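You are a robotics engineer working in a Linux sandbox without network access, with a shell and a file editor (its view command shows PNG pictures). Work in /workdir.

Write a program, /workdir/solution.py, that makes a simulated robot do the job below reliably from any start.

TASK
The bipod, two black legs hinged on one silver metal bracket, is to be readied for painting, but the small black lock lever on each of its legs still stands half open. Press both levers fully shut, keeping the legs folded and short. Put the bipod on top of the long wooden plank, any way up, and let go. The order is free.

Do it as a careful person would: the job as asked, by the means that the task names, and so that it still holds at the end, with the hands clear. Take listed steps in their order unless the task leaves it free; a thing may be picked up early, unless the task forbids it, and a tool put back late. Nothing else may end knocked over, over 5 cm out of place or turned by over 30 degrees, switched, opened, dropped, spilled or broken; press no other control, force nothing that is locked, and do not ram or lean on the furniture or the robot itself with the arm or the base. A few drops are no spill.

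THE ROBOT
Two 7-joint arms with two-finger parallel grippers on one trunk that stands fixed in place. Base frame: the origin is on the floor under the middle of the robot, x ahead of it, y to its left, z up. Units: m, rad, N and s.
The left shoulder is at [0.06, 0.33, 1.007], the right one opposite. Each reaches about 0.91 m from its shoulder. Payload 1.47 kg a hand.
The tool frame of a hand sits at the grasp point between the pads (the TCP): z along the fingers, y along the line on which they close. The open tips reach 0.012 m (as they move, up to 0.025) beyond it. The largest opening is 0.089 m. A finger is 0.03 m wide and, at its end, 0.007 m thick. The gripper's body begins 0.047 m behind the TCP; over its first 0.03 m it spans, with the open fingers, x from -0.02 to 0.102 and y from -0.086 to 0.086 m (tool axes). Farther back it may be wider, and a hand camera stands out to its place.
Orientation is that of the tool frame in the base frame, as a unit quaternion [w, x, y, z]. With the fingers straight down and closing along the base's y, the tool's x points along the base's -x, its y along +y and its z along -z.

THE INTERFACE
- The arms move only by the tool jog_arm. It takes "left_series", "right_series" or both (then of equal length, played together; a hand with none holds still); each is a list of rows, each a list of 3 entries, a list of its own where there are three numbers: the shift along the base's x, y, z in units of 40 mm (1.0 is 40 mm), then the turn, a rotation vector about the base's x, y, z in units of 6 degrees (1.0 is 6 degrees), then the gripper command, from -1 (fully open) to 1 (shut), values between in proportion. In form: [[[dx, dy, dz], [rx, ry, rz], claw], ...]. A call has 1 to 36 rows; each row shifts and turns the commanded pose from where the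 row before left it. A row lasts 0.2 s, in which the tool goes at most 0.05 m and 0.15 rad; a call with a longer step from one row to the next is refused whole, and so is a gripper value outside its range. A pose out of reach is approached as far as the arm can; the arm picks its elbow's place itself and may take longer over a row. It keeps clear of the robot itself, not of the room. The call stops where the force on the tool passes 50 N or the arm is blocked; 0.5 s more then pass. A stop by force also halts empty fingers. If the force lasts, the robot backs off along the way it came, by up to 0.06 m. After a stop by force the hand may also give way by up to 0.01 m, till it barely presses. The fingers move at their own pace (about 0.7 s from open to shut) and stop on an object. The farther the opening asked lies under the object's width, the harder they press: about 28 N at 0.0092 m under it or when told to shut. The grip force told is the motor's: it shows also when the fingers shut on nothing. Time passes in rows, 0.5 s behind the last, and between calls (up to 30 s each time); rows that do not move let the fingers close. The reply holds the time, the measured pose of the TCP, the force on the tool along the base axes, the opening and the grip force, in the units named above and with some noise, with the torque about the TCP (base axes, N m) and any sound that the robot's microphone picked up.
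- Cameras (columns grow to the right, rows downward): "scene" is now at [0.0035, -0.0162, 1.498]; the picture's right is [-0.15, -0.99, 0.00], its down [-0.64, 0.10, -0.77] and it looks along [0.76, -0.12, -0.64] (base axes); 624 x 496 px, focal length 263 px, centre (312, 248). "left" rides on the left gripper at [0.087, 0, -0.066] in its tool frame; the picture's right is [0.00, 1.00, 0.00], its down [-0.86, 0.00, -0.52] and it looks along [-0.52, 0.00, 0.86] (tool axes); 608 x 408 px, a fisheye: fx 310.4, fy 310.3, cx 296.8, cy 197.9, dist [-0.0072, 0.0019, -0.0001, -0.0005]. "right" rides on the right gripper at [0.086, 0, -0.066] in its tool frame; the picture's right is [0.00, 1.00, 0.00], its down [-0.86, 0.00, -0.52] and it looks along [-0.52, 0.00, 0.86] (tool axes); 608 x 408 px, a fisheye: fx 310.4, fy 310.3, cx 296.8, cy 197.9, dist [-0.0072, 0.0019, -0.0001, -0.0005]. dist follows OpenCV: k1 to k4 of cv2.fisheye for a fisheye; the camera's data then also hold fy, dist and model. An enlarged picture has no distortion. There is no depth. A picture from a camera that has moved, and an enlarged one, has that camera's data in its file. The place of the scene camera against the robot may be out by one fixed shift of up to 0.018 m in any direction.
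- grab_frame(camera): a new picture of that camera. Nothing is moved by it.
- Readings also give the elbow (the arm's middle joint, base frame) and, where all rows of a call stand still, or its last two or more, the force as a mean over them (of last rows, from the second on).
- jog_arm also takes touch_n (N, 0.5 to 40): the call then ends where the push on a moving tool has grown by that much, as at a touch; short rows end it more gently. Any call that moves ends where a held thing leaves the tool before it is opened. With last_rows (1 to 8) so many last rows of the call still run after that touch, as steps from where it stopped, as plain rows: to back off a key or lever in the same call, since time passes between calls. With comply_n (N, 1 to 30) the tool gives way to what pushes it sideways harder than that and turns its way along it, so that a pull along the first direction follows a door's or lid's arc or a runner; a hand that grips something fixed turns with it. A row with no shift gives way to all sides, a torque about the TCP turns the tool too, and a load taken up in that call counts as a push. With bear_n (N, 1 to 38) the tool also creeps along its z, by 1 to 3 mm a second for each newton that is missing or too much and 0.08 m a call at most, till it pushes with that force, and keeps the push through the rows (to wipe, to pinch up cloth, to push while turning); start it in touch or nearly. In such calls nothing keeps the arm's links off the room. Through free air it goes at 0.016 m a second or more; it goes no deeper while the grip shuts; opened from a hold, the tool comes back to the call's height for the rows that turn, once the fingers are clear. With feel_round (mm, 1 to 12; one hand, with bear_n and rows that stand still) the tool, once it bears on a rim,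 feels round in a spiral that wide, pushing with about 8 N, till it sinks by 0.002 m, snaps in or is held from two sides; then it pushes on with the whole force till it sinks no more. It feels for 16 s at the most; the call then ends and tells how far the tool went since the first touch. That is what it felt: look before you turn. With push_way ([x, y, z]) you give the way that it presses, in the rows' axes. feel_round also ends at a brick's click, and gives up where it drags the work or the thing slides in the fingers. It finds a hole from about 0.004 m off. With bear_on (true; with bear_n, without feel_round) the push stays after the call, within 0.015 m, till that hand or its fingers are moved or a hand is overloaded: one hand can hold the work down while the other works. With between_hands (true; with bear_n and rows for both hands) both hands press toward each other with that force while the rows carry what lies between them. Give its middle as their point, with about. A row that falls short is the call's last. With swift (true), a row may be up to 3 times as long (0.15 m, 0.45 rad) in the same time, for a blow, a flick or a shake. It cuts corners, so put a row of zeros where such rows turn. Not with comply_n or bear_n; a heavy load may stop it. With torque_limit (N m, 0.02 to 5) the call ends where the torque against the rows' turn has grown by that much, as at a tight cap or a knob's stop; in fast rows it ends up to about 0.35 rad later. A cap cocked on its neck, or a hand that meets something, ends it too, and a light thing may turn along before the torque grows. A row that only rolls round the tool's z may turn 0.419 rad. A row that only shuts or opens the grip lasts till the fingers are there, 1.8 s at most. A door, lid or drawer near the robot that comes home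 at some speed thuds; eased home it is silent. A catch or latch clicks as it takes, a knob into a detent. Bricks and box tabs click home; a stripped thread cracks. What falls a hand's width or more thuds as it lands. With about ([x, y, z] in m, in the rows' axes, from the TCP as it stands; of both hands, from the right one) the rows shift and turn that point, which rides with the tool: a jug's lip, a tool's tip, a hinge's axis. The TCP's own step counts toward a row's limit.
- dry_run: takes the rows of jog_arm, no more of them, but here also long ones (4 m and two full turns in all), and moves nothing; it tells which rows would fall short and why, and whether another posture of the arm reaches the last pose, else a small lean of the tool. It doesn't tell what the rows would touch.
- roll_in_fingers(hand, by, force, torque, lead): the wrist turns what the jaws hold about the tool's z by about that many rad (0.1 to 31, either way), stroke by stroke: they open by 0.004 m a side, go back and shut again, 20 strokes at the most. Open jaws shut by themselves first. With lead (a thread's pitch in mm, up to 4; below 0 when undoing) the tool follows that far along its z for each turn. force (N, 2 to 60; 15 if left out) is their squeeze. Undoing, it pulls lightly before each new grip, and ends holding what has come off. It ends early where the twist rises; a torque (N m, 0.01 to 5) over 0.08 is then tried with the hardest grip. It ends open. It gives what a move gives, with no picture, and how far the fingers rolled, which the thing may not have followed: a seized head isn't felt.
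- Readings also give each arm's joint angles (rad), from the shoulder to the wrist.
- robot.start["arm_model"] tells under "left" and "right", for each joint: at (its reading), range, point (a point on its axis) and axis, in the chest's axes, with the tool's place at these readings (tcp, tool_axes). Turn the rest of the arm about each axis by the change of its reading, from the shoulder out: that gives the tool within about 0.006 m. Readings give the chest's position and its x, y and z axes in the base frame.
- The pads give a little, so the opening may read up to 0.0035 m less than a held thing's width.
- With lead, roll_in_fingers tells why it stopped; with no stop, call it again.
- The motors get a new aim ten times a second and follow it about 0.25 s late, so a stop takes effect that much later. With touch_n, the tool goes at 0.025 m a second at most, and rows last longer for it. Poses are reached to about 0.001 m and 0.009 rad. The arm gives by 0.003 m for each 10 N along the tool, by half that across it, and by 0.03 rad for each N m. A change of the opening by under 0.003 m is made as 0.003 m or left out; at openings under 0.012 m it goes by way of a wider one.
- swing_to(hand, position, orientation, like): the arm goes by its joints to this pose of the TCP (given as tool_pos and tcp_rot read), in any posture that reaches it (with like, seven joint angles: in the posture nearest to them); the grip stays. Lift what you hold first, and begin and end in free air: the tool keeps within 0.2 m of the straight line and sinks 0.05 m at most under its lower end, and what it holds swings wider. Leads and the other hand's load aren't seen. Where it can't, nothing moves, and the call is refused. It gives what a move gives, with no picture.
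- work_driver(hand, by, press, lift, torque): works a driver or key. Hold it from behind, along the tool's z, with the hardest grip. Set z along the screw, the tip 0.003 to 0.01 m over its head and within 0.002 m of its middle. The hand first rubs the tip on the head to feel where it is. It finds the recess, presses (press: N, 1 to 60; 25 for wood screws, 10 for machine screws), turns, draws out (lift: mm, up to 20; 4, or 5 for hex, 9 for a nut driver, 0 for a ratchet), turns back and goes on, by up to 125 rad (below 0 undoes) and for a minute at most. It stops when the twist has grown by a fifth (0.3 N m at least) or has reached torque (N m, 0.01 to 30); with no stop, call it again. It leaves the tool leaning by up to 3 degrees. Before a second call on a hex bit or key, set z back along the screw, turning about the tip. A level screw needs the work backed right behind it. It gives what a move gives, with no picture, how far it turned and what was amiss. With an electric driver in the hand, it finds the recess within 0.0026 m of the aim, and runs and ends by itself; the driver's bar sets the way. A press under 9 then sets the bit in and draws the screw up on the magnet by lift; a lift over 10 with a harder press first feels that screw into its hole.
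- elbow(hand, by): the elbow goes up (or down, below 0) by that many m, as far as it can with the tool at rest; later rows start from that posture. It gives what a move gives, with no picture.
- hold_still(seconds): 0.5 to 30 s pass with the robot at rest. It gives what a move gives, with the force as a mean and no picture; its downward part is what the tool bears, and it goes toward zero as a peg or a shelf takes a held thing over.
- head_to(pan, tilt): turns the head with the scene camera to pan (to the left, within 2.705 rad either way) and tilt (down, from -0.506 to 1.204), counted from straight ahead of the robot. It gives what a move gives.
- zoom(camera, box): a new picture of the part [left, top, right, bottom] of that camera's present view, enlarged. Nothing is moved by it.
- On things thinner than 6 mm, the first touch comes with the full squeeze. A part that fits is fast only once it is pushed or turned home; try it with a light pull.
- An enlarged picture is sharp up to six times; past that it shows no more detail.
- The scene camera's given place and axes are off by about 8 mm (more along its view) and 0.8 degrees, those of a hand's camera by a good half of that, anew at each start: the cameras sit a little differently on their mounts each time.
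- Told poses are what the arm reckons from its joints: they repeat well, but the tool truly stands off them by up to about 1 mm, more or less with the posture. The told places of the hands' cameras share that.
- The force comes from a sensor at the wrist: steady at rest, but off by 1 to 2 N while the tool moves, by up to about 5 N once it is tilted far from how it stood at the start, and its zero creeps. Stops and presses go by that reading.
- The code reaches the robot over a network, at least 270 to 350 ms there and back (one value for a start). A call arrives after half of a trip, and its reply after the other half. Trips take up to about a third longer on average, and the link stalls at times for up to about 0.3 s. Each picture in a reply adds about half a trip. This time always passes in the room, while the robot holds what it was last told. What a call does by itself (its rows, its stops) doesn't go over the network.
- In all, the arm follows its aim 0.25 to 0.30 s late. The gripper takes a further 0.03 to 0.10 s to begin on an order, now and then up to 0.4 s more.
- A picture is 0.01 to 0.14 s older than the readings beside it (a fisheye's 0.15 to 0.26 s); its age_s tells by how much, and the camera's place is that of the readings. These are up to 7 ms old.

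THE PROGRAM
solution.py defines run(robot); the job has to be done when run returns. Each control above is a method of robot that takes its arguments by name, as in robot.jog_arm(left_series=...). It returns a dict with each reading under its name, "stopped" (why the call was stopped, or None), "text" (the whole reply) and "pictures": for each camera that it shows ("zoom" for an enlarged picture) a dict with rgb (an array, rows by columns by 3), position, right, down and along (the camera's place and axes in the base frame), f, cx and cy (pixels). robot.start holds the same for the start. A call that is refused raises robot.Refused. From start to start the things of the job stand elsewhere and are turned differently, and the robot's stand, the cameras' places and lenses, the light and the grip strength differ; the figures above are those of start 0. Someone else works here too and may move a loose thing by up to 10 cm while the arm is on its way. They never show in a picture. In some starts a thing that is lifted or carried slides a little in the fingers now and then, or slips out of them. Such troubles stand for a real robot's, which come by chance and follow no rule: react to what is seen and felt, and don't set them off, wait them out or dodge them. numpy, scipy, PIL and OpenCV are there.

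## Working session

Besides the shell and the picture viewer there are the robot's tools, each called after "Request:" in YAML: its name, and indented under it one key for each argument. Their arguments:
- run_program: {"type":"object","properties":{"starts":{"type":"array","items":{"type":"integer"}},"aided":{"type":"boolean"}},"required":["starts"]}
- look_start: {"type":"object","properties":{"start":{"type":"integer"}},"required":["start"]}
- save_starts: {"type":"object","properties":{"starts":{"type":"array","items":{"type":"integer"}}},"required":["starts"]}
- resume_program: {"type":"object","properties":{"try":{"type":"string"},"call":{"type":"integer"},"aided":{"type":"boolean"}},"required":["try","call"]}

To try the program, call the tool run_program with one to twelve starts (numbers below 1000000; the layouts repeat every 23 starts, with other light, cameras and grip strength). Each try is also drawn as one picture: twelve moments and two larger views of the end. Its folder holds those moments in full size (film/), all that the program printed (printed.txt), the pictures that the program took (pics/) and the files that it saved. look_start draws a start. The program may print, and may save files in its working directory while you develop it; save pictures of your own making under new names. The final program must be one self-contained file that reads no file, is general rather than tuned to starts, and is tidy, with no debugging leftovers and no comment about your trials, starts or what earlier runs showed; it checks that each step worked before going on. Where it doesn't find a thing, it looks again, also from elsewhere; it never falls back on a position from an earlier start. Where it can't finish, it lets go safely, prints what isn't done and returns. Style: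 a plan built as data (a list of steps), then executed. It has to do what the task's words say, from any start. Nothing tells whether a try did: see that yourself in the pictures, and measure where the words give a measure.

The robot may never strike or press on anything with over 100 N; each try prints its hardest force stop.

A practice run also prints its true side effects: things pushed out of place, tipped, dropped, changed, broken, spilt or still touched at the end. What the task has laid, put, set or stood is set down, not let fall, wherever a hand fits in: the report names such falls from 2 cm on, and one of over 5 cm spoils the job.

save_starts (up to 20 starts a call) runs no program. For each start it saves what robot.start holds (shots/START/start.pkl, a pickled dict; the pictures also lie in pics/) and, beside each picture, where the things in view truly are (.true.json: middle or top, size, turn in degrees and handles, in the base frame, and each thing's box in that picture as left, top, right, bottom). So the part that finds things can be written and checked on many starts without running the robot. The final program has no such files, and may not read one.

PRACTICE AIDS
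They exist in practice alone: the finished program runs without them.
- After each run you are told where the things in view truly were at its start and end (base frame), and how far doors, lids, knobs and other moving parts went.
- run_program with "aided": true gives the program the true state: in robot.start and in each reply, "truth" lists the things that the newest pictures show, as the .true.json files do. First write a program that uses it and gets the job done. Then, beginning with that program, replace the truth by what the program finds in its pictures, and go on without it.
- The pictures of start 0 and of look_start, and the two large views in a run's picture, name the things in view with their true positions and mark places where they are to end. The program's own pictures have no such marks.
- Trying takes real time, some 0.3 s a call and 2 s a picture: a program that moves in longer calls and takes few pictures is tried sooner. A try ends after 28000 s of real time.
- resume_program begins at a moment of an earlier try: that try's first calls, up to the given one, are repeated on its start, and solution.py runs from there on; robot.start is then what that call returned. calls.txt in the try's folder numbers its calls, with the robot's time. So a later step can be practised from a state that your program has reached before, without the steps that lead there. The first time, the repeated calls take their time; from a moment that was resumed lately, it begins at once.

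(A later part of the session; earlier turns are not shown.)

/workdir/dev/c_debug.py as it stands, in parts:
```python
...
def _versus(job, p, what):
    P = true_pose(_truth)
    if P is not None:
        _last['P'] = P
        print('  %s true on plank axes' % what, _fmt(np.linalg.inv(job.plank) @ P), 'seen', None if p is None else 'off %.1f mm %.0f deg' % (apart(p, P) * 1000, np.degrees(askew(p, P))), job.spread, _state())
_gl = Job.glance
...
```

Request:
run_program:
  starts: [46,50,56,57]
  aided: true

```text
start 46: the program crashed; ended at 720 s after 347 calls; force stops 0; side effects: none; picture: runs/016_start46/film.png
truly, at the start (base frame, m): left leg lock lever middle [0.657, 0.269, 0.825], turned to 45.0 degrees (shut 0.0, open 80.0); right leg lock lever middle [0.67, 0.23, 0.833], turned to 45.0 degrees (shut 0.0, open 80.0); bipod middle [0.761, 0.29, 0.82], turned 25.0 degrees; length of timber middle [0.582, -0.166, 0.819], turned -67.0 degrees; left swivel foot middle [0.62, 0.24, 0.813], turned to -7.7 degrees (shut -32.0, open 32.0); right swivel foot middle [0.628, 0.212, 0.815], turned to 26.5 degrees (shut -32.0, open 32.0); left inner leg tube middle [0.688, 0.271, 0.814], slid to -0.0 (shut 0.0, open 0.085); right inner leg tube middle [0.694, 0.245, 0.816], slid to -0.0 (shut 0.0, open 0.085); left bipod leg middle [0.695, 0.274, 0.814], turned to -0.1 degrees (shut 0.0, open 90.0); right bipod leg middle [0.702, 0.249, 0.817], turned to -0.1 degrees (shut 0.0, open 90.0)
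truly, at the end (base frame, m): left leg lock lever middle [0.683, -0.168, 0.812], turned to 0.0 degrees (shut 0.0, open 80.0); bipod middle [0.625, -0.081, 0.823], turned 112.0 degrees; length of timber middle [0.579, -0.168, 0.819], turned -67.0 degrees; right swivel foot middle [0.669, -0.228, 0.816], turned to 20.8 degrees (shut -32.0, open 32.0); left ball joint middle [0.691, -0.211, 0.819], turned to 0.1 degrees (shut -30.0, open 30.0); left swivel foot middle [0.693, -0.214, 0.817], turned to -27.4 degrees (shut -32.0, open 32.0); right inner leg tube middle [0.644, -0.159, 0.821], slid to 0.0 (shut 0.0, open 0.085); right bipod leg middle [0.641, -0.15, 0.821], turned to -3.0 degrees (shut 0.0, open 90.0); left inner leg tube middle [0.664, -0.146, 0.823], slid to 0.0 (shut 0.0, open 0.085); left bipod leg middle [0.661, -0.138, 0.824], turned to -2.6 degrees (shut 0.0, open 90.0); gold pivot screw middle [0.608, -0.089, 0.83], turned to 0.1 degrees (shut 0.0, open 1720.0)
truly, parts that move: left leg lock lever turns from 0 (shut) to 80 (open) degrees: 45 at the start, 0 to 45 on the way, 0 at the end; right leg lock lever turns from 0 (shut) to 80 (open) degrees: 45 at the start, -0 to 45 on the way, 0 at the end; left swivel foot turns from -32 (shut) to 32 (open) degrees: -7.7 at the start, -32 to -7.7 on the way, -27.4 at the end; right swivel foot turns from -32 (shut) to 32 (open) degrees: 26.5 at the start, 14.4 to 32 on the way, 20.8 at the end; left inner leg tube slides from 0 (shut) to 85 (open) mm: -0 at the start, -0 to -0 on the way, 0 at the end; right inner leg tube slides from 0 (shut) to 85 (open) mm: -0 at the start, -0 to -0 on the way, 0 at the end; left bipod leg turns from 0 (shut) to 90 (open) degrees: -0.1 at the start, -3 to -0.1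 on the way, -2.6 at the end; right bipod leg turns from 0 (shut) to 90 (open) degrees: -0.1 at the start, -3 to 0.4 on the way, -3 at the end
Done? (True, 0)
Done? 0 True 0 (0.051 -0.066 -0.000 yaw 158 roll -10 pitch 17) -> (-0.030 0.005 0.015 yaw 1 roll -4 pitch 1) [-1.7, -0.8]
Done? 1 True 0 (0.007 -0.091 -0.023 yaw -177 roll -4 pitch 1) -> (-0.024 -0.001 0.015 yaw 0 roll -4 pitch 1) [-3.0, -2.4]
Done? 2 True 0 (-0.080 -0.061 -0.009 yaw -1 roll 74 pitch -0) -> (-0.025 0.000 0.023 yaw -0 roll -180 pitch 4) [-2.6, -3.0]
Setback: the bipod no longer lies as it did
Traceback (most recent call last):
  File "solution.py", line 1312, in run
    ok, n = drive(robot, job, PLAN[:-1])
            ~~~~~^^^^^^^^^^^^^^^^^^^^^^^
  File "solution.py", line 1291, in drive
    if not attempt(robot, partial(step.action, job)):
           ~~~~~~~^^^^^^^^^^^^^^^^^^^^^^^^^^^^^^^^^^
  File "solution.py", line 1158, in attempt
    action()
    ~~~~~~^^
  File "solution.py", line 1020, in find_bipod
    self.bipod = self.track_down("bipod", leads, self.sight_bipod, 0.23)
                 ~~~~~~~~~~~~~~~^^^^^^^^^^^^^^^^^^^^^^^^^^^^^^^^^^^^^^^^
  File "solution.py", line 939, in track_down
    pose = sight(arm, place) if arm else None
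           ~~~~~^^^^^^^^^^^^
  File "solution.py", line 1250, in sight_bipod
    _last.pop('study', None); p = _sb(self, arm, near)
                                  ~~~^^^^^^^^^^^^^^^^^
  File "solution.py", line 970, in sight_bipod
    sightings = study_bipod([wide, *(arm.view() for arm in lookers if arm)], self.levers, near)
  File "solution.py", line 1246, in study_bipod
    r = _st(views, levers, near); _nst[0] += 1; _last['study'] = r[0].support if r else 0
  File "solution.py", line 486, in study_bipod
    folded = ranked(fit_bipod(views, levers, FOLDED, guess, TUMBLING) for guess in guesses)
  File "solution.py", line 1219, in ranked
    if len(r) != 9: print('   fits', [round(float(x.support), 2) for x in r[:6]], _fmt(r[0].pose))
                                                                                       ~^^^
IndexError: list index out of range

start 50: the program ran to its end; ended at 694 s after 341 calls; force stops 0; side effects: none; picture: runs/016_start50/film.png
truly, at the start (base frame, m): left leg lock lever middle [0.826, 0.358, 0.825], turned to 45.0 degrees (shut 0.0, open 80.0); right leg lock lever middle [0.83, 0.399, 0.833], turned to 45.0 degrees (shut 0.0, open 80.0); bipod middle [0.722, 0.381, 0.82], turned -179.0 degrees; length of timber middle [0.674, -0.015, 0.819], turned -179.0 degrees; drill trigger middle [0.885, -0.215, 0.832], slid to -0.0 (shut 0.0, open 0.009); direction switch middle [0.903, -0.199, 0.836], slid to 0.0 (shut 0.0, open 0.008)
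truly, at the end (base frame, m): left leg lock lever middle [0.728, 0.003, 0.85], turned to 0.0 degrees (shut 0.0, open 80.0); bipod middle [0.625, -0.019, 0.861], turned -179.0 degrees; length of timber middle [0.674, -0.016, 0.819], turned -179.0 degrees; right swivel foot middle [0.779, -0.03, 0.854], turned to 24.8 degrees (shut -32.0, open 32.0); right inner leg tube middle [0.704, -0.03, 0.859], slid to 0.0 (shut 0.0, open 0.085); right bipod leg middle [0.695, -0.03, 0.859], turned to -3.0 degrees (shut 0.0, open 90.0); left ball joint middle [0.77, -0.005, 0.858], turned to -3.9 degrees (shut -30.0, open 30.0); left swivel foot middle [0.774, -0.004, 0.856], turned to -28.8 degrees (shut -32.0, open 32.0); left inner leg tube middle [0.699, -0.006, 0.862], slid to 0.0 (shut 0.0, open 0.085); left bipod leg middle [0.691, -0.006, 0.862], turned to -3.0 degrees (shut 0.0, open 90.0); gold pivot screw middle [0.626, -0.038, 0.868], turned to 0.0 degrees (shut 0.0, open 1720.0); silver pivot screw middle [0.621, -0.006, 0.867], turned to 1620.0 degrees (shut 0.0, open 1720.0); lock-on button middle [0.875, -0.192, 0.852], slid to -0.0 (shut 0.0, open 0.003); direction switch middle [0.903, -0.199, 0.836], slid to 0.0 (shut 0.0, open 0.008); drill trigger middle [0.885, -0.215, 0.832], slid to -0.0 (shut 0.0, open 0.009); corded drill middle [0.893, -0.25, 0.832], turned -62.0 degrees
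truly, parts that move: left leg lock lever turns from 0 (shut) to 80 (open) degrees: 45 at the start, 0 to 45 on the way, 0 at the end; right leg lock lever turns from 0 (shut) to 80 (open) degrees: 45 at the start, -0 to 45 on the way, 0 at the end; drill trigger slides from 0 (shut) to 9 (open) mm: -0 at the start, -0 to -0 on the way, -0 at the end; direction switch slides from 0 (shut) to 8 (open) mm: 0 at the start, 0 to 0 on the way, 0 at the end; silver pivot screw turns from 0 (shut) to 1720 (open) degrees: 1620 at the start, 1620 to 1620 on the way, 1620 at the end; gold pivot screw turns from 0 (shut) to 1720 (open) degrees: -0 at the start, -0 to -0 on the way, 0 at the end; lock-on button slides from 0 (shut) to 3 (open) mm: -0 at the start, -0 to -0 on the way, -0 at the end; right bipod leg turns from 0 (shut) to 90 (open) degrees: -0.1 at the start, -3 to 0.2 on the way, -3 at the end
Done? (True, 0)
Setback: the left arm was stopped in row 4 (left hand): the held thing left the tool; the commanded pose is now the measured one
Done? 0 True 1 (-0.020 0.069 -0.014 yaw -180 roll 41 pitch -0) -> (0.027 0.000 0.017 yaw 180 roll 5 pitch 1) [-2.8, 0.1]
Done? 1 True 0 (-0.021 0.077 -0.023 yaw -177 roll -4 pitch 1) -> (0.028 0.001 0.015 yaw -179 roll -4 pitch 1) [-3.0, -2.3]
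Done? 2 True 0 (0.018 0.075 -0.023 yaw -179 roll -4 pitch 1) -> (0.028 0.003 0.015 yaw -179 roll -3 pitch 1) [-3.0, -2.3]
Done? 3 True 0 (0.009 0.066 -0.011 yaw 179 roll 57 pitch 0) -> (0.024 -0.003 0.023 yaw 179 roll 179 pitch 4) [-3.0, -3.0]

start 56: the program ran to its end; ended at 656 s after 309 calls; force stops 0; side effects: none; picture: runs/016_start56/film.png
truly, at the start (base frame, m): left leg lock lever middle [0.718, 0.367, 0.825], turned to 45.0 degrees (shut 0.0, open 80.0); right leg lock lever middle [0.695, 0.334, 0.833], turned to 45.0 degrees (shut 0.0, open 80.0); bipod middle [0.798, 0.297, 0.82], turned -28.0 degrees; length of timber middle [0.781, -0.04, 0.819], turned 163.0 degrees; right swivel foot middle [0.656, 0.357, 0.815], turned to 26.5 degrees (shut -32.0, open 32.0)
truly, at the end (base frame, m): left leg lock lever middle [0.866, 0.02, 0.808], turned to 0.4 degrees (shut 0.0, open 80.0); right leg lock lever middle [0.861, 0.01, 0.844], turned to 0.0 degrees (shut 0.0, open 80.0); bipod middle [0.967, -0.008, 0.824], turned -12.0 degrees; length of timber middle [0.781, -0.041, 0.819], turned 163.0 degrees; right swivel foot middle [0.815, 0.009, 0.84], turned to -9.5 degrees (shut -32.0, open 32.0); left swivel foot middle [0.82, 0.017, 0.813], turned to -32.0 degrees (shut -32.0, open 32.0); right inner leg tube middle [0.888, -0.003, 0.835], slid to 0.0 (shut 0.0, open 0.085); right bipod leg middle [0.897, -0.004, 0.835], turned to -2.7 degrees (shut 0.0, open 90.0); left inner leg tube middle [0.893, 0.003, 0.812], slid to 0.0 (shut 0.0, open 0.085); left bipod leg middle [0.901, 0.002, 0.812], turned to -2.8 degrees (shut 0.0, open 90.0); gold pivot screw middle [0.964, -0.022, 0.838], turned to 0.0 degrees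 (shut 0.0, open 1720.0); spare rubber foot middle [0.85, 0.435, 0.808], turned -90.0 degrees; lock-on button middle [0.975, -0.242, 0.852], slid to -0.0 (shut 0.0, open 0.003); backing block middle [1.11, 0.3, 0.811], turned -90.0 degrees; direction switch middle [1.003, -0.25, 0.836], slid to 0.0 (shut 0.0, open 0.008); spare rubber foot middle [0.835, 0.475, 0.808], turned -50.0 degrees
truly, parts that move: left leg lock lever turns from 0 (shut) to 80 (open) degrees: 45 at the start, -0 to 45 on the way, 0.4 at the end; right leg lock lever turns from 0 (shut) to 80 (open) degrees: 45 at the start, -0 to 45 on the way, 0 at the end; right swivel foot turns from -32 (shut) to 32 (open) degrees: 26.5 at the start, -9.5 to 26.5 on the way, -9.5 at the end; lock-on button slides from 0 (shut) to 3 (open) mm: -0 at the start, -0 to -0 on the way, -0 at the end; right inner leg tube slides from 0 (shut) to 85 (open) mm: -0 at the start, -0 to -0 on the way, 0 at the end; right bipod leg turns from 0 (shut) to 90 (open) degrees: -0.1 at the start, -3 to 9.8 on the way, -2.7 at the end; left inner leg tube slides from 0 (shut) to 85 (open) mm: -0 at the start, -0 to -0 on the way, 0 at the end; left bipod leg turns from 0 (shut) to 90 (open) degrees: -0.1 at the start, -3 to -0.1 on the way, -2.8 at the end
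Done? (True, 0)
Done? 0 True 0 (0.006 -0.080 -0.014 yaw -174 roll -25 pitch -5) -> (0.027 -0.002 0.015 yaw -179 roll -1 pitch 1) [-2.8, -3.0]
Done? 1 True 0 (0.027 -0.001 0.015 yaw -179 roll -1 pitch 1) -> (0.027 -0.001 0.015 yaw -179 roll -1 pitch 1) [-2.8, -3.0]
Done? 2 True 0 (-0.014 -0.086 -0.014 yaw -172 roll -68 pitch -2) -> (0.023 0.000 0.024 yaw -178 roll -66 pitch -1) [-3.0, -2.9]
Setback: there is no way to get at the bipod
Setback: there is no way to get at the bipod
Setback: there is no way to get at the bipod
Setback: there is no way to get at the bipod
Done? 3 False 4 (-0.100 -0.071 -0.014 yaw -173 roll -67 pitch -1) -> (-0.100 -0.071 -0.014 yaw -173 roll -67 pitch -1) [-2.8, -2.7]

start 57: the program ran to its end; ended at 497 s after 286 calls; force stops 0; side effects: none; picture: runs/016_start57/film.png
truly, at the start (base frame, m): left leg lock lever middle [0.641, 0.262, 0.825], turned to 45.0 degrees (shut 0.0, open 80.0); right leg lock lever middle [0.665, 0.228, 0.833], turned to 45.0 degrees (shut 0.0, open 80.0); bipod middle [0.734, 0.314, 0.82], turned 42.0 degrees; length of timber middle [0.744, 0.049, 0.819], turned -144.0 degrees; left swivel foot middle [0.614, 0.223, 0.813], turned to -7.7 degrees (shut -32.0, open 32.0); right swivel foot middle [0.63, 0.199, 0.815], turned to 26.5 degrees (shut -32.0, open 32.0); left inner leg tube middle [0.67, 0.273, 0.814], slid to -0.0 (shut 0.0, open 0.085); left bipod leg middle [0.676, 0.279, 0.814], turned to -0.1 degrees (shut 0.0, open 90.0); right inner leg tube middle [0.684, 0.251, 0.816], slid to -0.0 (shut 0.0, open 0.085); right bipod leg middle [0.69, 0.257, 0.817], turned to -0.1 degrees (shut 0.0, open 90.0)
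truly, at the end (base frame, m): left leg lock lever middle [0.663, 0.015, 0.86], turned to -0.0 degrees (shut 0.0, open 80.0); right leg lock lever middle [0.681, -0.017, 0.865], turned to -0.0 degrees (shut 0.0, open 80.0); bipod middle [0.759, 0.059, 0.859], turned 36.0 degrees; length of timber middle [0.744, 0.049, 0.819], turned -144.0 degrees; right bipod leg middle [0.709, 0.008, 0.855], turned to -3.0 degrees (shut 0.0, open 90.0); right inner leg tube middle [0.702, 0.003, 0.854], slid to 0.0 (shut 0.0, open 0.085); left bipod leg middle [0.699, 0.03, 0.852], turned to -3.0 degrees (shut 0.0, open 90.0); left inner leg tube middle [0.692, 0.025, 0.851], slid to -0.0 (shut 0.0, open 0.085); right ball joint middle [0.645, -0.039, 0.853], turned to 18.4 degrees (shut -30.0, open 30.0); left swivel foot middle [0.631, -0.018, 0.85], turned to -24.4 degrees (shut -32.0, open 32.0); gold screw point middle [0.763, 0.054, 0.856], slid to -0.0 (shut 0.0, open 0.007); silver screw point middle [0.763, 0.061, 0.857], slid to 0.0063 (shut 0.0, open 0.007); right swivel foot middle [0.643, -0.043, 0.853], turned to 5.7 degrees (shut -32.0, open 32.0); silver pivot screw middle [0.755, 0.072, 0.854], turned to 1620.0 degrees (shut 0.0, open 1720.0); gold pivot screw middle [0.77, 0.043, 0.852], turned to 0.0 degrees (shut 0.0, open 1720.0); lock-on button middle [0.875, -0.242, 0.852], slid to -0.0 (shut 0.0, open 0.003)
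truly, parts that move: left leg lock lever turns from 0 (shut) to 80 (open) degrees: 45 at the start, -0 to 45 on the way, -0 at the end; right leg lock lever turns from 0 (shut) to 80 (open) degrees: 45 at the start, -0 to 45 on the way, -0 at the end; left swivel foot turns from -32 (shut) to 32 (open) degrees: -7.7 at the start, -24.4 to -7.7 on the way, -24.4 at the end; right swivel foot turns from -32 (shut) to 32 (open) degrees: 26.5 at the start, 5.5 to 26.5 on the way, 5.7 at the end; left inner leg tube slides from 0 (shut) to 85 (open) mm: -0 at the start, -0 to -0 on the way, -0 at the end; left bipod leg turns from 0 (shut) to 90 (open) degrees: -0.1 at the start, -3 to -0.1 on the way, -3 at the end; right inner leg tube slides from 0 (shut) to 85 (open) mm: -0 at the start, -0 to -0 on the way, 0 at the end; right bipod leg turns from 0 (shut) to 90 (open) degrees: -0.1 at the start, -3 to -0.1 on the way, -3 at the end
Done? (True, 0)
Done? 0 True 0 (-0.019 0.040 0.016 yaw 8 roll -2 pitch 0) -> (-0.047 -0.001 0.016 yaw 1 roll -2 pitch 1) [-3.0, -3.0]
Setback: the bipod no longer lies as it did
Done? 1 True 1 (-0.020 0.065 -0.013 yaw 1 roll -72 pitch -2) -> (-0.050 -0.007 0.024 yaw 1 roll -68 pitch -2) [-2.9, -2.4]
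Done? 2 True 0 (-0.011 0.119 -0.015 yaw -11 roll -180 pitch 4) -> (-0.048 -0.000 0.023 yaw -1 roll 179 pitch 4) [-2.9, -3.0]
Done? 3 True 0 (0.036 0.140 -0.023 yaw 6 roll -1 pitch 1) -> (-0.049 -0.001 0.015 yaw 0 roll -1 pitch 1) [-3.0, -3.0]
```

```bash
cd /workdir && f() { grep -E 'glance|study|stroke|grasp|Setback|TRICK' $1 | sed -e 's/true on plank axes//; s/lbl=.*//; s/height.*//' | cut -c1-140; }; f runs/016_start46/debug.txt | awk '/TRICK 3/{p=1} p'; echo; f runs/016_start57/debug.txt | awk '/TRICK 1/{p=1} /TRICK 2/{p=0} p'; echo; for s in 46 50 56 57; do f runs/016_start$s/debug.txt | grep -B1 study | grep -v '^--' | awk '/glance/{g=$2} /study/{print "g",g,$0}' | cut -c1-130; done
```

```text
TRICK 3 0.052 -35
  grasp right 0 0 0 0.004 
  glance 0.81  (-0.025 0.000 0.023 yaw -0 roll -180 pitch 4) seen off 1.7 mm 4 deg (0, 0) 
  glance 0.29  (-0.011 -0.075 -0.015 yaw -1 roll -180 pitch 4) seen off 38.3 mm 176 deg (0, 0) 
  study07 0.35  (-0.011 -0.075 -0.015 yaw -1 roll -180 pitch 4) seen off 27.1 mm 78 deg (0, 0) 
  grasp right 0 0 0 0.04 
  glance 0.39  (-0.011 -0.075 -0.015 yaw -1 roll -180 pitch 4) seen off 26.4 mm 80 deg (0, 0) 
Setback: the bipod no longer lies as it did
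  glance 0.39  (-0.012 -0.074 -0.015 yaw -1 roll -180 pitch 4) seen off 39.0 mm 176 deg (0, 0) 
  study08 0.34  (-0.012 -0.074 -0.015 yaw -1 roll -180 pitch 4) seen None (0, 0) 
  glance 0.15  (-0.012 -0.074 -0.015 yaw -1 roll -180 pitch 4) seen off 494.8 mm 176 deg (0, 0) 
  study09 0.12  (-0.012 -0.074 -0.015 yaw -1 roll -180 pitch 4) seen None (0, 0) 
  glance 0.27  (-0.012 -0.074 -0.015 yaw -1 roll -180 pitch 4) seen off 77.5 mm 176 deg (0, 0) 
  study10 0.33  (-0.012 -0.074 -0.015 yaw -1 roll -180 pitch 4) seen None (0, 0) 
  glance 0.11  (-0.011 -0.074 -0.015 yaw -2 roll -179 pitch 4) seen off 332.1 mm 176 deg (0, 0) 
  study16 0.19  (-0.012 -0.074 -0.015 yaw -1 roll -180 pitch 4) seen None (0, 0) 
  glance 0.14  (-0.012 -0.074 -0.015 yaw -1 roll -180 pitch 4) seen off 76.2 mm 180 deg (0, 0) 
  study17 0.37  (-0.012 -0.074 -0.015 yaw -1 roll -180 pitch 4) seen off 35.2 mm 131 deg (0, 0) 
  glance 0.40  (-0.012 -0.074 -0.015 yaw -1 roll -180 pitch 4) seen off 38.9 mm 176 deg (0, 0) 
  study18 0.34  (-0.012 -0.074 -0.015 yaw -1 roll -180 pitch 4) seen None (0, 0) 
  glance 0.55  (-0.012 -0.074 -0.015 yaw -1 roll -179 pitch 4) seen off 9.9 mm 179 deg (0, 0) 
  study19 0.33  (-0.012 -0.074 -0.015 yaw -1 roll -179 pitch 4) seen None (0, 0) 
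  glance 0.18  (-0.012 -0.074 -0.015 yaw -1 roll -179 pitch 4) seen off 270.9 mm 176 deg (0, 0) 

TRICK 1 0.046 6
  grasp left 0 0 15 0.004 
  glance 0.66  (-0.047 -0.001 0.016 yaw 1 roll -2 pitch 1) seen off 1.8 mm 2 deg (0, 0) 
  glance 0.20  (-0.020 0.064 -0.013 yaw 1 roll -72 pitch -2) seen off 18.5 mm 72 deg (0, 0) 
  study01 0.48  (-0.020 0.064 -0.013 yaw 1 roll -72 pitch -2) seen off 8.3 mm 63 deg (0, 0) 
  stroke ('left', '(0.696 0.030 0.868 yaw 37 lean 15)', [-0.044, 0.061, 0.0], False)
  glance 0.28  (-0.020 0.064 -0.013 yaw 1 roll -72 pitch -2) seen off 35.4 mm 63 deg (0, 0) 
Setback: the bipod no longer lies as it did
  glance 0.21  (-0.020 0.064 -0.013 yaw 1 roll -72 pitch -2) seen off 10.3 mm 72 deg (0, 0) 
  study02 0.55  (-0.020 0.064 -0.013 yaw 1 roll -72 pitch -2) seen off 6.7 mm 25 deg (0, 0) 
  stroke ('left', '(0.693 0.028 0.868 yaw 36 lean 15)', [-0.044, 0.061, 0.0], False)
  glance 0.55  (-0.020 0.064 -0.013 yaw 1 roll -72 pitch -2) seen off 12.8 mm 25 deg (0, 0) 
  glance 0.20  (-0.022 0.093 -0.014 yaw -12 roll -69 pitch -2) seen off 18.1 mm 69 deg (0, 0) 
  study03 0.73  (-0.022 0.093 -0.014 yaw -12 roll -69 pitch -2) seen off 1.1 mm 2 deg (0, 0) 
  stroke ('left', '(0.678 0.064 0.865 yaw 24 lean 0)', [-0.044, 0.061, 0.0], False)
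  glance 0.82  (-0.022 0.093 -0.014 yaw -12 roll -69 pitch -2) seen off 1.8 mm 2 deg (0, 0) 
  glance 0.19  (-0.021 0.132 -0.014 yaw -26 roll -69 pitch -2) seen off 20.4 mm 69 deg (0, 0) 
  study04 0.84  (-0.021 0.132 -0.014 yaw -26 roll -69 pitch -2) seen off 1.4 mm 2 deg (0, 0) 
  grasp left 0 0 15 0.004 
  glance 0.93  (-0.021 0.132 -0.014 yaw -26 roll -69 pitch -2) seen off 1.6 mm 2 deg (0, 0) 
  glance 0.12  (-0.050 -0.007 0.024 yaw 1 roll -68 pitch -2) seen off 51.8 mm 68 deg (0, 0) 
  study05 0.94  (-0.050 -0.007 0.024 yaw 1 roll -68 pitch -2) seen off 1.9 mm 2 deg (0, 0) 

g 0.63   study01 0.63  (0.051 -0.066 -0.000 yaw 158 roll -10 pitch 17) seen off 1.2 mm 2 deg (0, 0) 
g 0.67   study02 0.58  (0.007 -0.091 -0.023 yaw -177 roll -4 pitch 1) seen off 1.8 mm 4 deg (0, 0) 
g 0.70   study03 0.57  (-0.024 -0.001 0.015 yaw 0 roll -4 pitch 1) seen off 0.7 mm 4 deg (0, 0) 
g 0.43   study04 0.58  (-0.080 -0.061 -0.009 yaw -1 roll 74 pitch -0) seen off 3.4 mm 12 deg (0, 0) 
g 0.59   study05 0.73  (-0.081 -0.117 -0.015 yaw -3 roll -179 pitch 4) seen off 1.9 mm 1 deg (0, 0) 
g 0.38   study06 0.56  (-0.025 0.000 0.023 yaw -0 roll -180 pitch 4) seen off 2.0 mm 4 deg (0, 0) 
g 0.29   study07 0.35  (-0.011 -0.075 -0.015 yaw -1 roll -180 pitch 4) seen off 27.1 mm 78 deg (0, 0) 
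g 0.39   study08 0.34  (-0.012 -0.074 -0.015 yaw -1 roll -180 pitch 4) seen None (0, 0) 
g 0.15   study09 0.12  (-0.012 -0.074 -0.015 yaw -1 roll -180 pitch 4) seen None (0, 0) 
g 0.27   study10 0.33  (-0.012 -0.074 -0.015 yaw -1 roll -180 pitch 4) seen None (0, 0) 
g 0.11   study16 0.19  (-0.012 -0.074 -0.015 yaw -1 roll -180 pitch 4) seen None (0, 0) 
g 0.14   study17 0.37  (-0.012 -0.074 -0.015 yaw -1 roll -180 pitch 4) seen off 35.2 mm 131 deg (0, 0) 
g 0.40   study18 0.34  (-0.012 -0.074 -0.015 yaw -1 roll -180 pitch 4) seen None (0, 0) 
g 0.55   study19 0.33  (-0.012 -0.074 -0.015 yaw -1 roll -179 pitch 4) seen None (0, 0) 
g 0.38   study01 0.47  (-0.020 0.068 -0.014 yaw -180 roll 41 pitch -0) seen off 3.6 mm 1 deg (0, 0) 
g 0.18   study02 0.91  (-0.020 0.093 -0.010 yaw -179 roll 94 pitch 0) seen off 0.9 mm 1 deg (0, 0) 
g 0.60   study03 0.55  (-0.017 0.072 -0.021 yaw -177 roll 5 pitch 1) seen off 2.5 mm 5 deg (0, 0) 
g 0.67   study04 0.73  (0.027 0.000 0.017 yaw 180 roll 5 pitch 1) seen off 3.4 mm 6 deg (0, 0) 
g 0.63   study05 0.55  (-0.021 0.077 -0.023 yaw -177 roll -4 pitch 1) seen off 2.0 mm 4 deg (0, 0) 
g 0.65   study06 0.55  (0.018 0.074 -0.023 yaw -179 roll -4 pitch 1) seen off 1.9 mm 4 deg (0, 0) 
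g 0.28   study07 0.52  (0.008 0.066 -0.011 yaw 179 roll 57 pitch 0) seen off 3.6 mm 10 deg (0, 0) 
g 0.21   study08 0.88  (0.009 0.085 -0.010 yaw 178 roll 93 pitch 0) seen off 1.2 mm 2 deg (0, 0) 
g 0.59   study09 0.68  (0.013 0.130 -0.016 yaw 174 roll -179 pitch 4) seen off 1.6 mm 4 deg (0, 0) 
g 0.57   study10 0.60  (0.024 -0.003 0.023 yaw 179 roll 179 pitch 4) seen off 2.0 mm 9 deg (0, 0) 
g 0.70   study01 0.34  (0.006 -0.079 -0.014 yaw -174 roll -25 pitch -5) seen None (0, 0) 
g 0.53   study03 0.62  (0.006 -0.079 -0.014 yaw -174 roll -25 pitch -5) seen off 11.1 mm 23 deg (-0.05, 0.25) 
g 0.47   study04 0.58  (0.006 -0.079 -0.014 yaw -174 roll -25 pitch -5) seen off 10.1 mm 21 deg (-0.05, 0.25) 
g 0.23   study05 0.80  (-0.014 -0.086 -0.014 yaw -172 roll -68 pitch -2) seen off 2.2 mm 2 deg (0, 0) 
g 0.16   study06 0.91  (-0.016 -0.123 -0.014 yaw 169 roll -67 pitch -1) seen off 1.9 mm 1 deg (0, 0) 
g 0.20   study07 0.71  (0.023 0.000 0.024 yaw -178 roll -66 pitch -1) seen off 1.7 mm 2 deg (0, 0) 
g 0.19   study08 0.66  (-0.100 -0.072 -0.014 yaw -172 roll -67 pitch -1) seen off 2.9 mm 1 deg (0, 0) 
g 0.19   study09 0.65  (-0.099 -0.072 -0.014 yaw -172 roll -67 pitch -1) seen off 2.3 mm 0 deg (0, 0) 
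g 0.17   study10 0.64  (-0.100 -0.072 -0.014 yaw -172 roll -67 pitch -1) seen off 1.6 mm 3 deg (0, 0) 
g 0.17   study11 0.66  (-0.100 -0.071 -0.014 yaw -172 roll -67 pitch -1) seen off 1.2 mm 3 deg (0, 0) 
g 0.18   study12 0.65  (-0.100 -0.072 -0.014 yaw -172 roll -67 pitch -1) seen off 1.4 mm 3 deg (0, 0) 
g 0.20   study01 0.48  (-0.020 0.064 -0.013 yaw 1 roll -72 pitch -2) seen off 8.3 mm 63 deg (0, 0) 
g 0.21   study02 0.55  (-0.020 0.064 -0.013 yaw 1 roll -72 pitch -2) seen off 6.7 mm 25 deg (0, 0) 
g 0.20   study03 0.73  (-0.022 0.093 -0.014 yaw -12 roll -69 pitch -2) seen off 1.1 mm 2 deg (0, 0) 
g 0.19   study04 0.84  (-0.021 0.132 -0.014 yaw -26 roll -69 pitch -2) seen off 1.4 mm 2 deg (0, 0) 
g 0.12   study05 0.94  (-0.050 -0.007 0.024 yaw 1 roll -68 pitch -2) seen off 1.9 mm 2 deg (0, 0) 
g 0.46   study06 0.69  (0.011 -0.119 -0.015 yaw 168 roll -180 pitch 4) seen off 2.5 mm 2 deg (0, 0) 
g 0.55   study07 0.56  (0.011 -0.119 -0.015 yaw 168 roll -180 pitch 4) seen off 2.9 mm 5 deg (0, 0) 
g 0.54   study08 0.62  (-0.048 -0.000 0.023 yaw -1 roll 179 pitch 4) seen off 3.5 mm 4 deg (0, 0) 
```

```bash
cd /workdir && cat build.sh && cat dev/c_debug.py && wc -l dev/*.py && ls runs | tail -30
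```

```text
#!/bin/sh
cd /workdir; cat dev/a_vision.py dev/b_motion.py > dev/sol.py
if [ "$1" = final ]; then cp dev/sol.py solution.py; else cat dev/sol.py dev/c_debug.py $1 > solution.py; fi
python3 -c "import ast;ast.parse(open('solution.py').read())"; wc -l dev/sol.py


# ======== development only
_truth = {}
import builtins
_log = open('debug.txt', 'w')
def print(*a):
    builtins.print(*a, file=_log, flush=True)
    if str(a[0]).startswith(('Setback', 'Done', 'Not done')): builtins.print(*a)
def _note(r):
    t = r.get('truth') if isinstance(r, dict) else None
    if isinstance(t, dict): t = t.get('things', t)
    for a in t or []: _truth[a['name']] = a
def lying(place, yaw): return frame(place, (0, 0, yaw))
def _fmt(p):
    return '(%.3f %.3f %.3f yaw %.0f roll %.0f pitch %.0f)' % (*p[:3, 3], np.degrees(heading(p)), np.degrees(roll_of(p)), np.degrees(np.arcsin(p[2, 0])))
def _tfmt(p):
    return '(%.3f %.3f %.3f yaw %.0f lean %.0f)' % (*p[:3, 3], *np.degrees(tool_angles(p)))
def _state():
    return ' '.join('%s=%s' % (''.join(w[0] for w in k.split()), v.get('now')) for k, v in sorted(_truth.items()) if 'now' in v and 'leg' in k)
_snap = snap
def snap(robot, camera, box=None):
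    r = robot.grab_frame(camera=camera) if box is None else robot.zoom(camera=camera, box=box)
    _note(r); return r['pictures'][camera if box is None else 'zoom']
_jog = Arm.jog
def jog(self, rows, **o):
    r = _jog(self, rows, **o)
    extra = [l[:160] for l in self.reading['text'].split('\n') if 'hear' in l or 'reach' in l]
    print('    t%.0f %s %d rows -> %s w %.4f F %s q %s %s %s' % (self.reading['time'], self.side[0], len(rows), _tfmt(self.pose), self.read('grip_width'), self.read('contact_force'), np.round(self.read('joint angles'), 1).tolist(), (self.reading['stopped'] or '')[:90], extra or ''))
    return r
Arm.jog = jog
_ff = fit_fingers
def fit_fingers(v, t):
    r = _ff(v, t); print('  fingers %.2f' % r.support, ((apply(r.pose, CAMERA) - CAMERA) * 1000).round(1)); return r
_rk = ranked
def ranked(f):
    r = _rk(f)
    if len(r) != 9: print('   fits', [round(float(x.support), 2) for x in r[:6]], _fmt(r[0].pose))
    return r
_B0 = lying((0.761, 0.29, 0.8), np.radians(25)) @ frame((-0.073, 0, 0.015))
_REF = {'left bipod leg': (0.76, 0.303, 0.815), 'right bipod leg': (0.765, 0.279, 0.815), 'left leg lock lever': (0.656, 0.27, 0.823),
        'right leg lock lever': (0.667, 0.235, 0.83), 'left swivel foot': (0.623, 0.242, 0.813), 'right swivel foot': (0.631, 0.214, 0.817), 'bipod': (0.761, 0.29, 0.82)}
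def true_pose(t):
    names = [k for k in _REF if k in t]
    if len(names) < 4: return None
    a = apply(np.linalg.inv(_B0), [_REF[k] for k in names]); b = np.array([t[k].get('pivot', t[k]['centre']) for k in names])
    R = Rotation.align_vectors(b - b.mean(0), a - a.mean(0))[0].as_matrix(); P = np.eye(4); P[:3, :3] = R; P[:3, 3] = b.mean(0) - R @ a.mean(0)
    return P
_last = {}
def _versus(job, p, what):
    P = true_pose(_truth)
    if P is not None:
        _last['P'] = P
        print('  %s true on plank axes' % what, _fmt(np.linalg.inv(job.plank) @ P), 'seen', None if p is None else 'off %.1f mm %.0f deg' % (apart(p, P) * 1000, np.degrees(askew(p, P))), job.spread, _state())
_gl = Job.glance
def glance(self, arm, rests):
    for k in _REF: _truth.pop(k, None)
    r = _gl(self, arm, rests); _versus(self, r[0].pose, 'glance %.2f' % r[0].support); return r
Job.glance = glance
_sb = Job.sight_bipod
_nst = [0]
_st = study_bipod
def study_bipod(views, levers, near):
    import pickle
    r = _st(views, levers, near); _nst[0] += 1; _last['study'] = r[0].support if r else 0
    pickle.dump(dict(views=[(v.picture, v.position, v.axes) for v in views], levers=levers, near=near, pose=true_pose(_truth), truth=dict(_truth)), open('study%02d.pkl' % _nst[0], 'wb'))
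    return r
def sight_bipod(self, arm, near):
    _last.pop('study', None); p = _sb(self, arm, near)
    if 'study' in _last: _versus(self, p, 'study%02d %.2f' % (_nst[0], _last['study']))
    return p
Job.sight_bipod = sight_bipod
_pst = plan_stroke
def plan_stroke(*a):
    r = _pst(*a); print('  stroke', r and (r.arm.side, _tfmt(r.start), r.way.round(3).tolist(), bool(r.bearing))); return r
_fp = Job.find_plank
def find_plank(self):
    _fp(self); print('  plank', _fmt(self.plank), _truth.get('length of timber', {}).get('centre'), _truth.get('length of timber', {}).get('yaw'), 'head fix', (apply(self.head_error, self.plank[:3, 3]) - self.plank[:3, 3]).round(3))
_pu = Job.plank_under
def plank_under(self, arm, held):
    p = _pu(self, arm, held); print('  plank under', _fmt(p), _truth.get('length of timber', {}).get('centre'), _truth.get('length of timber', {}).get('yaw'), _state()); return p
Job.plank_under = plank_under
_pk = Job.pick_up
def pick_up(self, grasp, height):
    print('  grasp', grasp.arm.side, HOLDS.index(grasp.hold), round(np.degrees(grasp.turn)), round(np.degrees(grasp.lean)), grasp.clearance, 'height', height); return _pk(self, grasp, height)
Job.pick_up = pick_up
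PLAN[1] = PLAN[1]._replace(action=find_plank)
_lm = lever_mismatch
def lever_mismatch(v, p, n):
    r = _lm(v, p, n); print('  mismatch', n, '%.1f' % r); return r
_fl = fit_leg
def fit_leg(v, b, n):
    r = _fl(v, b, n); t = _truth.get(n + ' leg lock lever')
    e = (apply(np.linalg.inv(r.pose), t['pivot']) - LEGS[n].hinge) * 1000 if t else np.zeros(3)
    print('  leg', n, '%.2f' % r.support, 'moved', ((apply(np.linalg.inv(b) @ r.pose, LEGS[n].hinge) - LEGS[n].hinge) * 1000).round(1), 'true pivot off', e.round(1)); return r
_ps = plan_shift
def plan_shift(arms, bipod, plank, room, levers):
    cv2.imwrite('room_%d.png' % int(arms[0].reading['time'] + arms[1].reading['time']), (room.clearance * 2000).clip(0, 255).astype(np.uint8))
    r = _ps(arms, bipod, plank, room, levers); print('  shift', r and _fmt(r[1]), levers); return r
   534 dev/a_vision.py
   502 dev/a_vision_v1.py
   647 dev/b_motion.py
   579 dev/b_motion_v1.py
    39 dev/ba.py
    99 dev/c_debug.py
    36 dev/corpus.py
    21 dev/e1.py
    38 dev/e2.py
    27 dev/e3.py
    44 dev/e4.py
     7 dev/ed.py
    15 dev/evalset.py
    19 dev/ffit.py
    30 dev/ffit2.py
    20 dev/fing.py
     8 dev/io_.py
    19 dev/k1.py
   104 dev/lib.py
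    16 dev/loc.py
    86 dev/mfit.py
    16 dev/mkset.py
    10 dev/mont.py
    26 dev/sect.py
    10 dev/show.py
  1181 dev/sol.py
    27 dev/t_cal.py
    19 dev/t_lev.py
    17 dev/t_lev2.py
    41 dev/t_lin.py
    11 dev/t_near.py
    35 dev/t_ov.py
    22 dev/t_plan.py
    32 dev/t_reach.py
    19 dev/t_study.py
    18 dev/t_tell.py
    18 dev/t_tell2.py
    71 dev/vis.py
    10 dev/x.py
    36 dev/x_drop.py
    68 dev/x_rake.py
    50 dev/x_tumble.py
  4627 total
009_start4
010_start29
010_start4
011_start28
012_start11
012_start7
012_start9
013_start23
013_start24
013_start25
013_start26
013_start27
013_start29
013_start31
013_start33
013_start51
014_start28
014_start32
014_start46
014_start48
014_start50
014_start57
015_start69
015_start73
015_start79
015_start80
016_start46
016_start50
016_start56
016_start57
```

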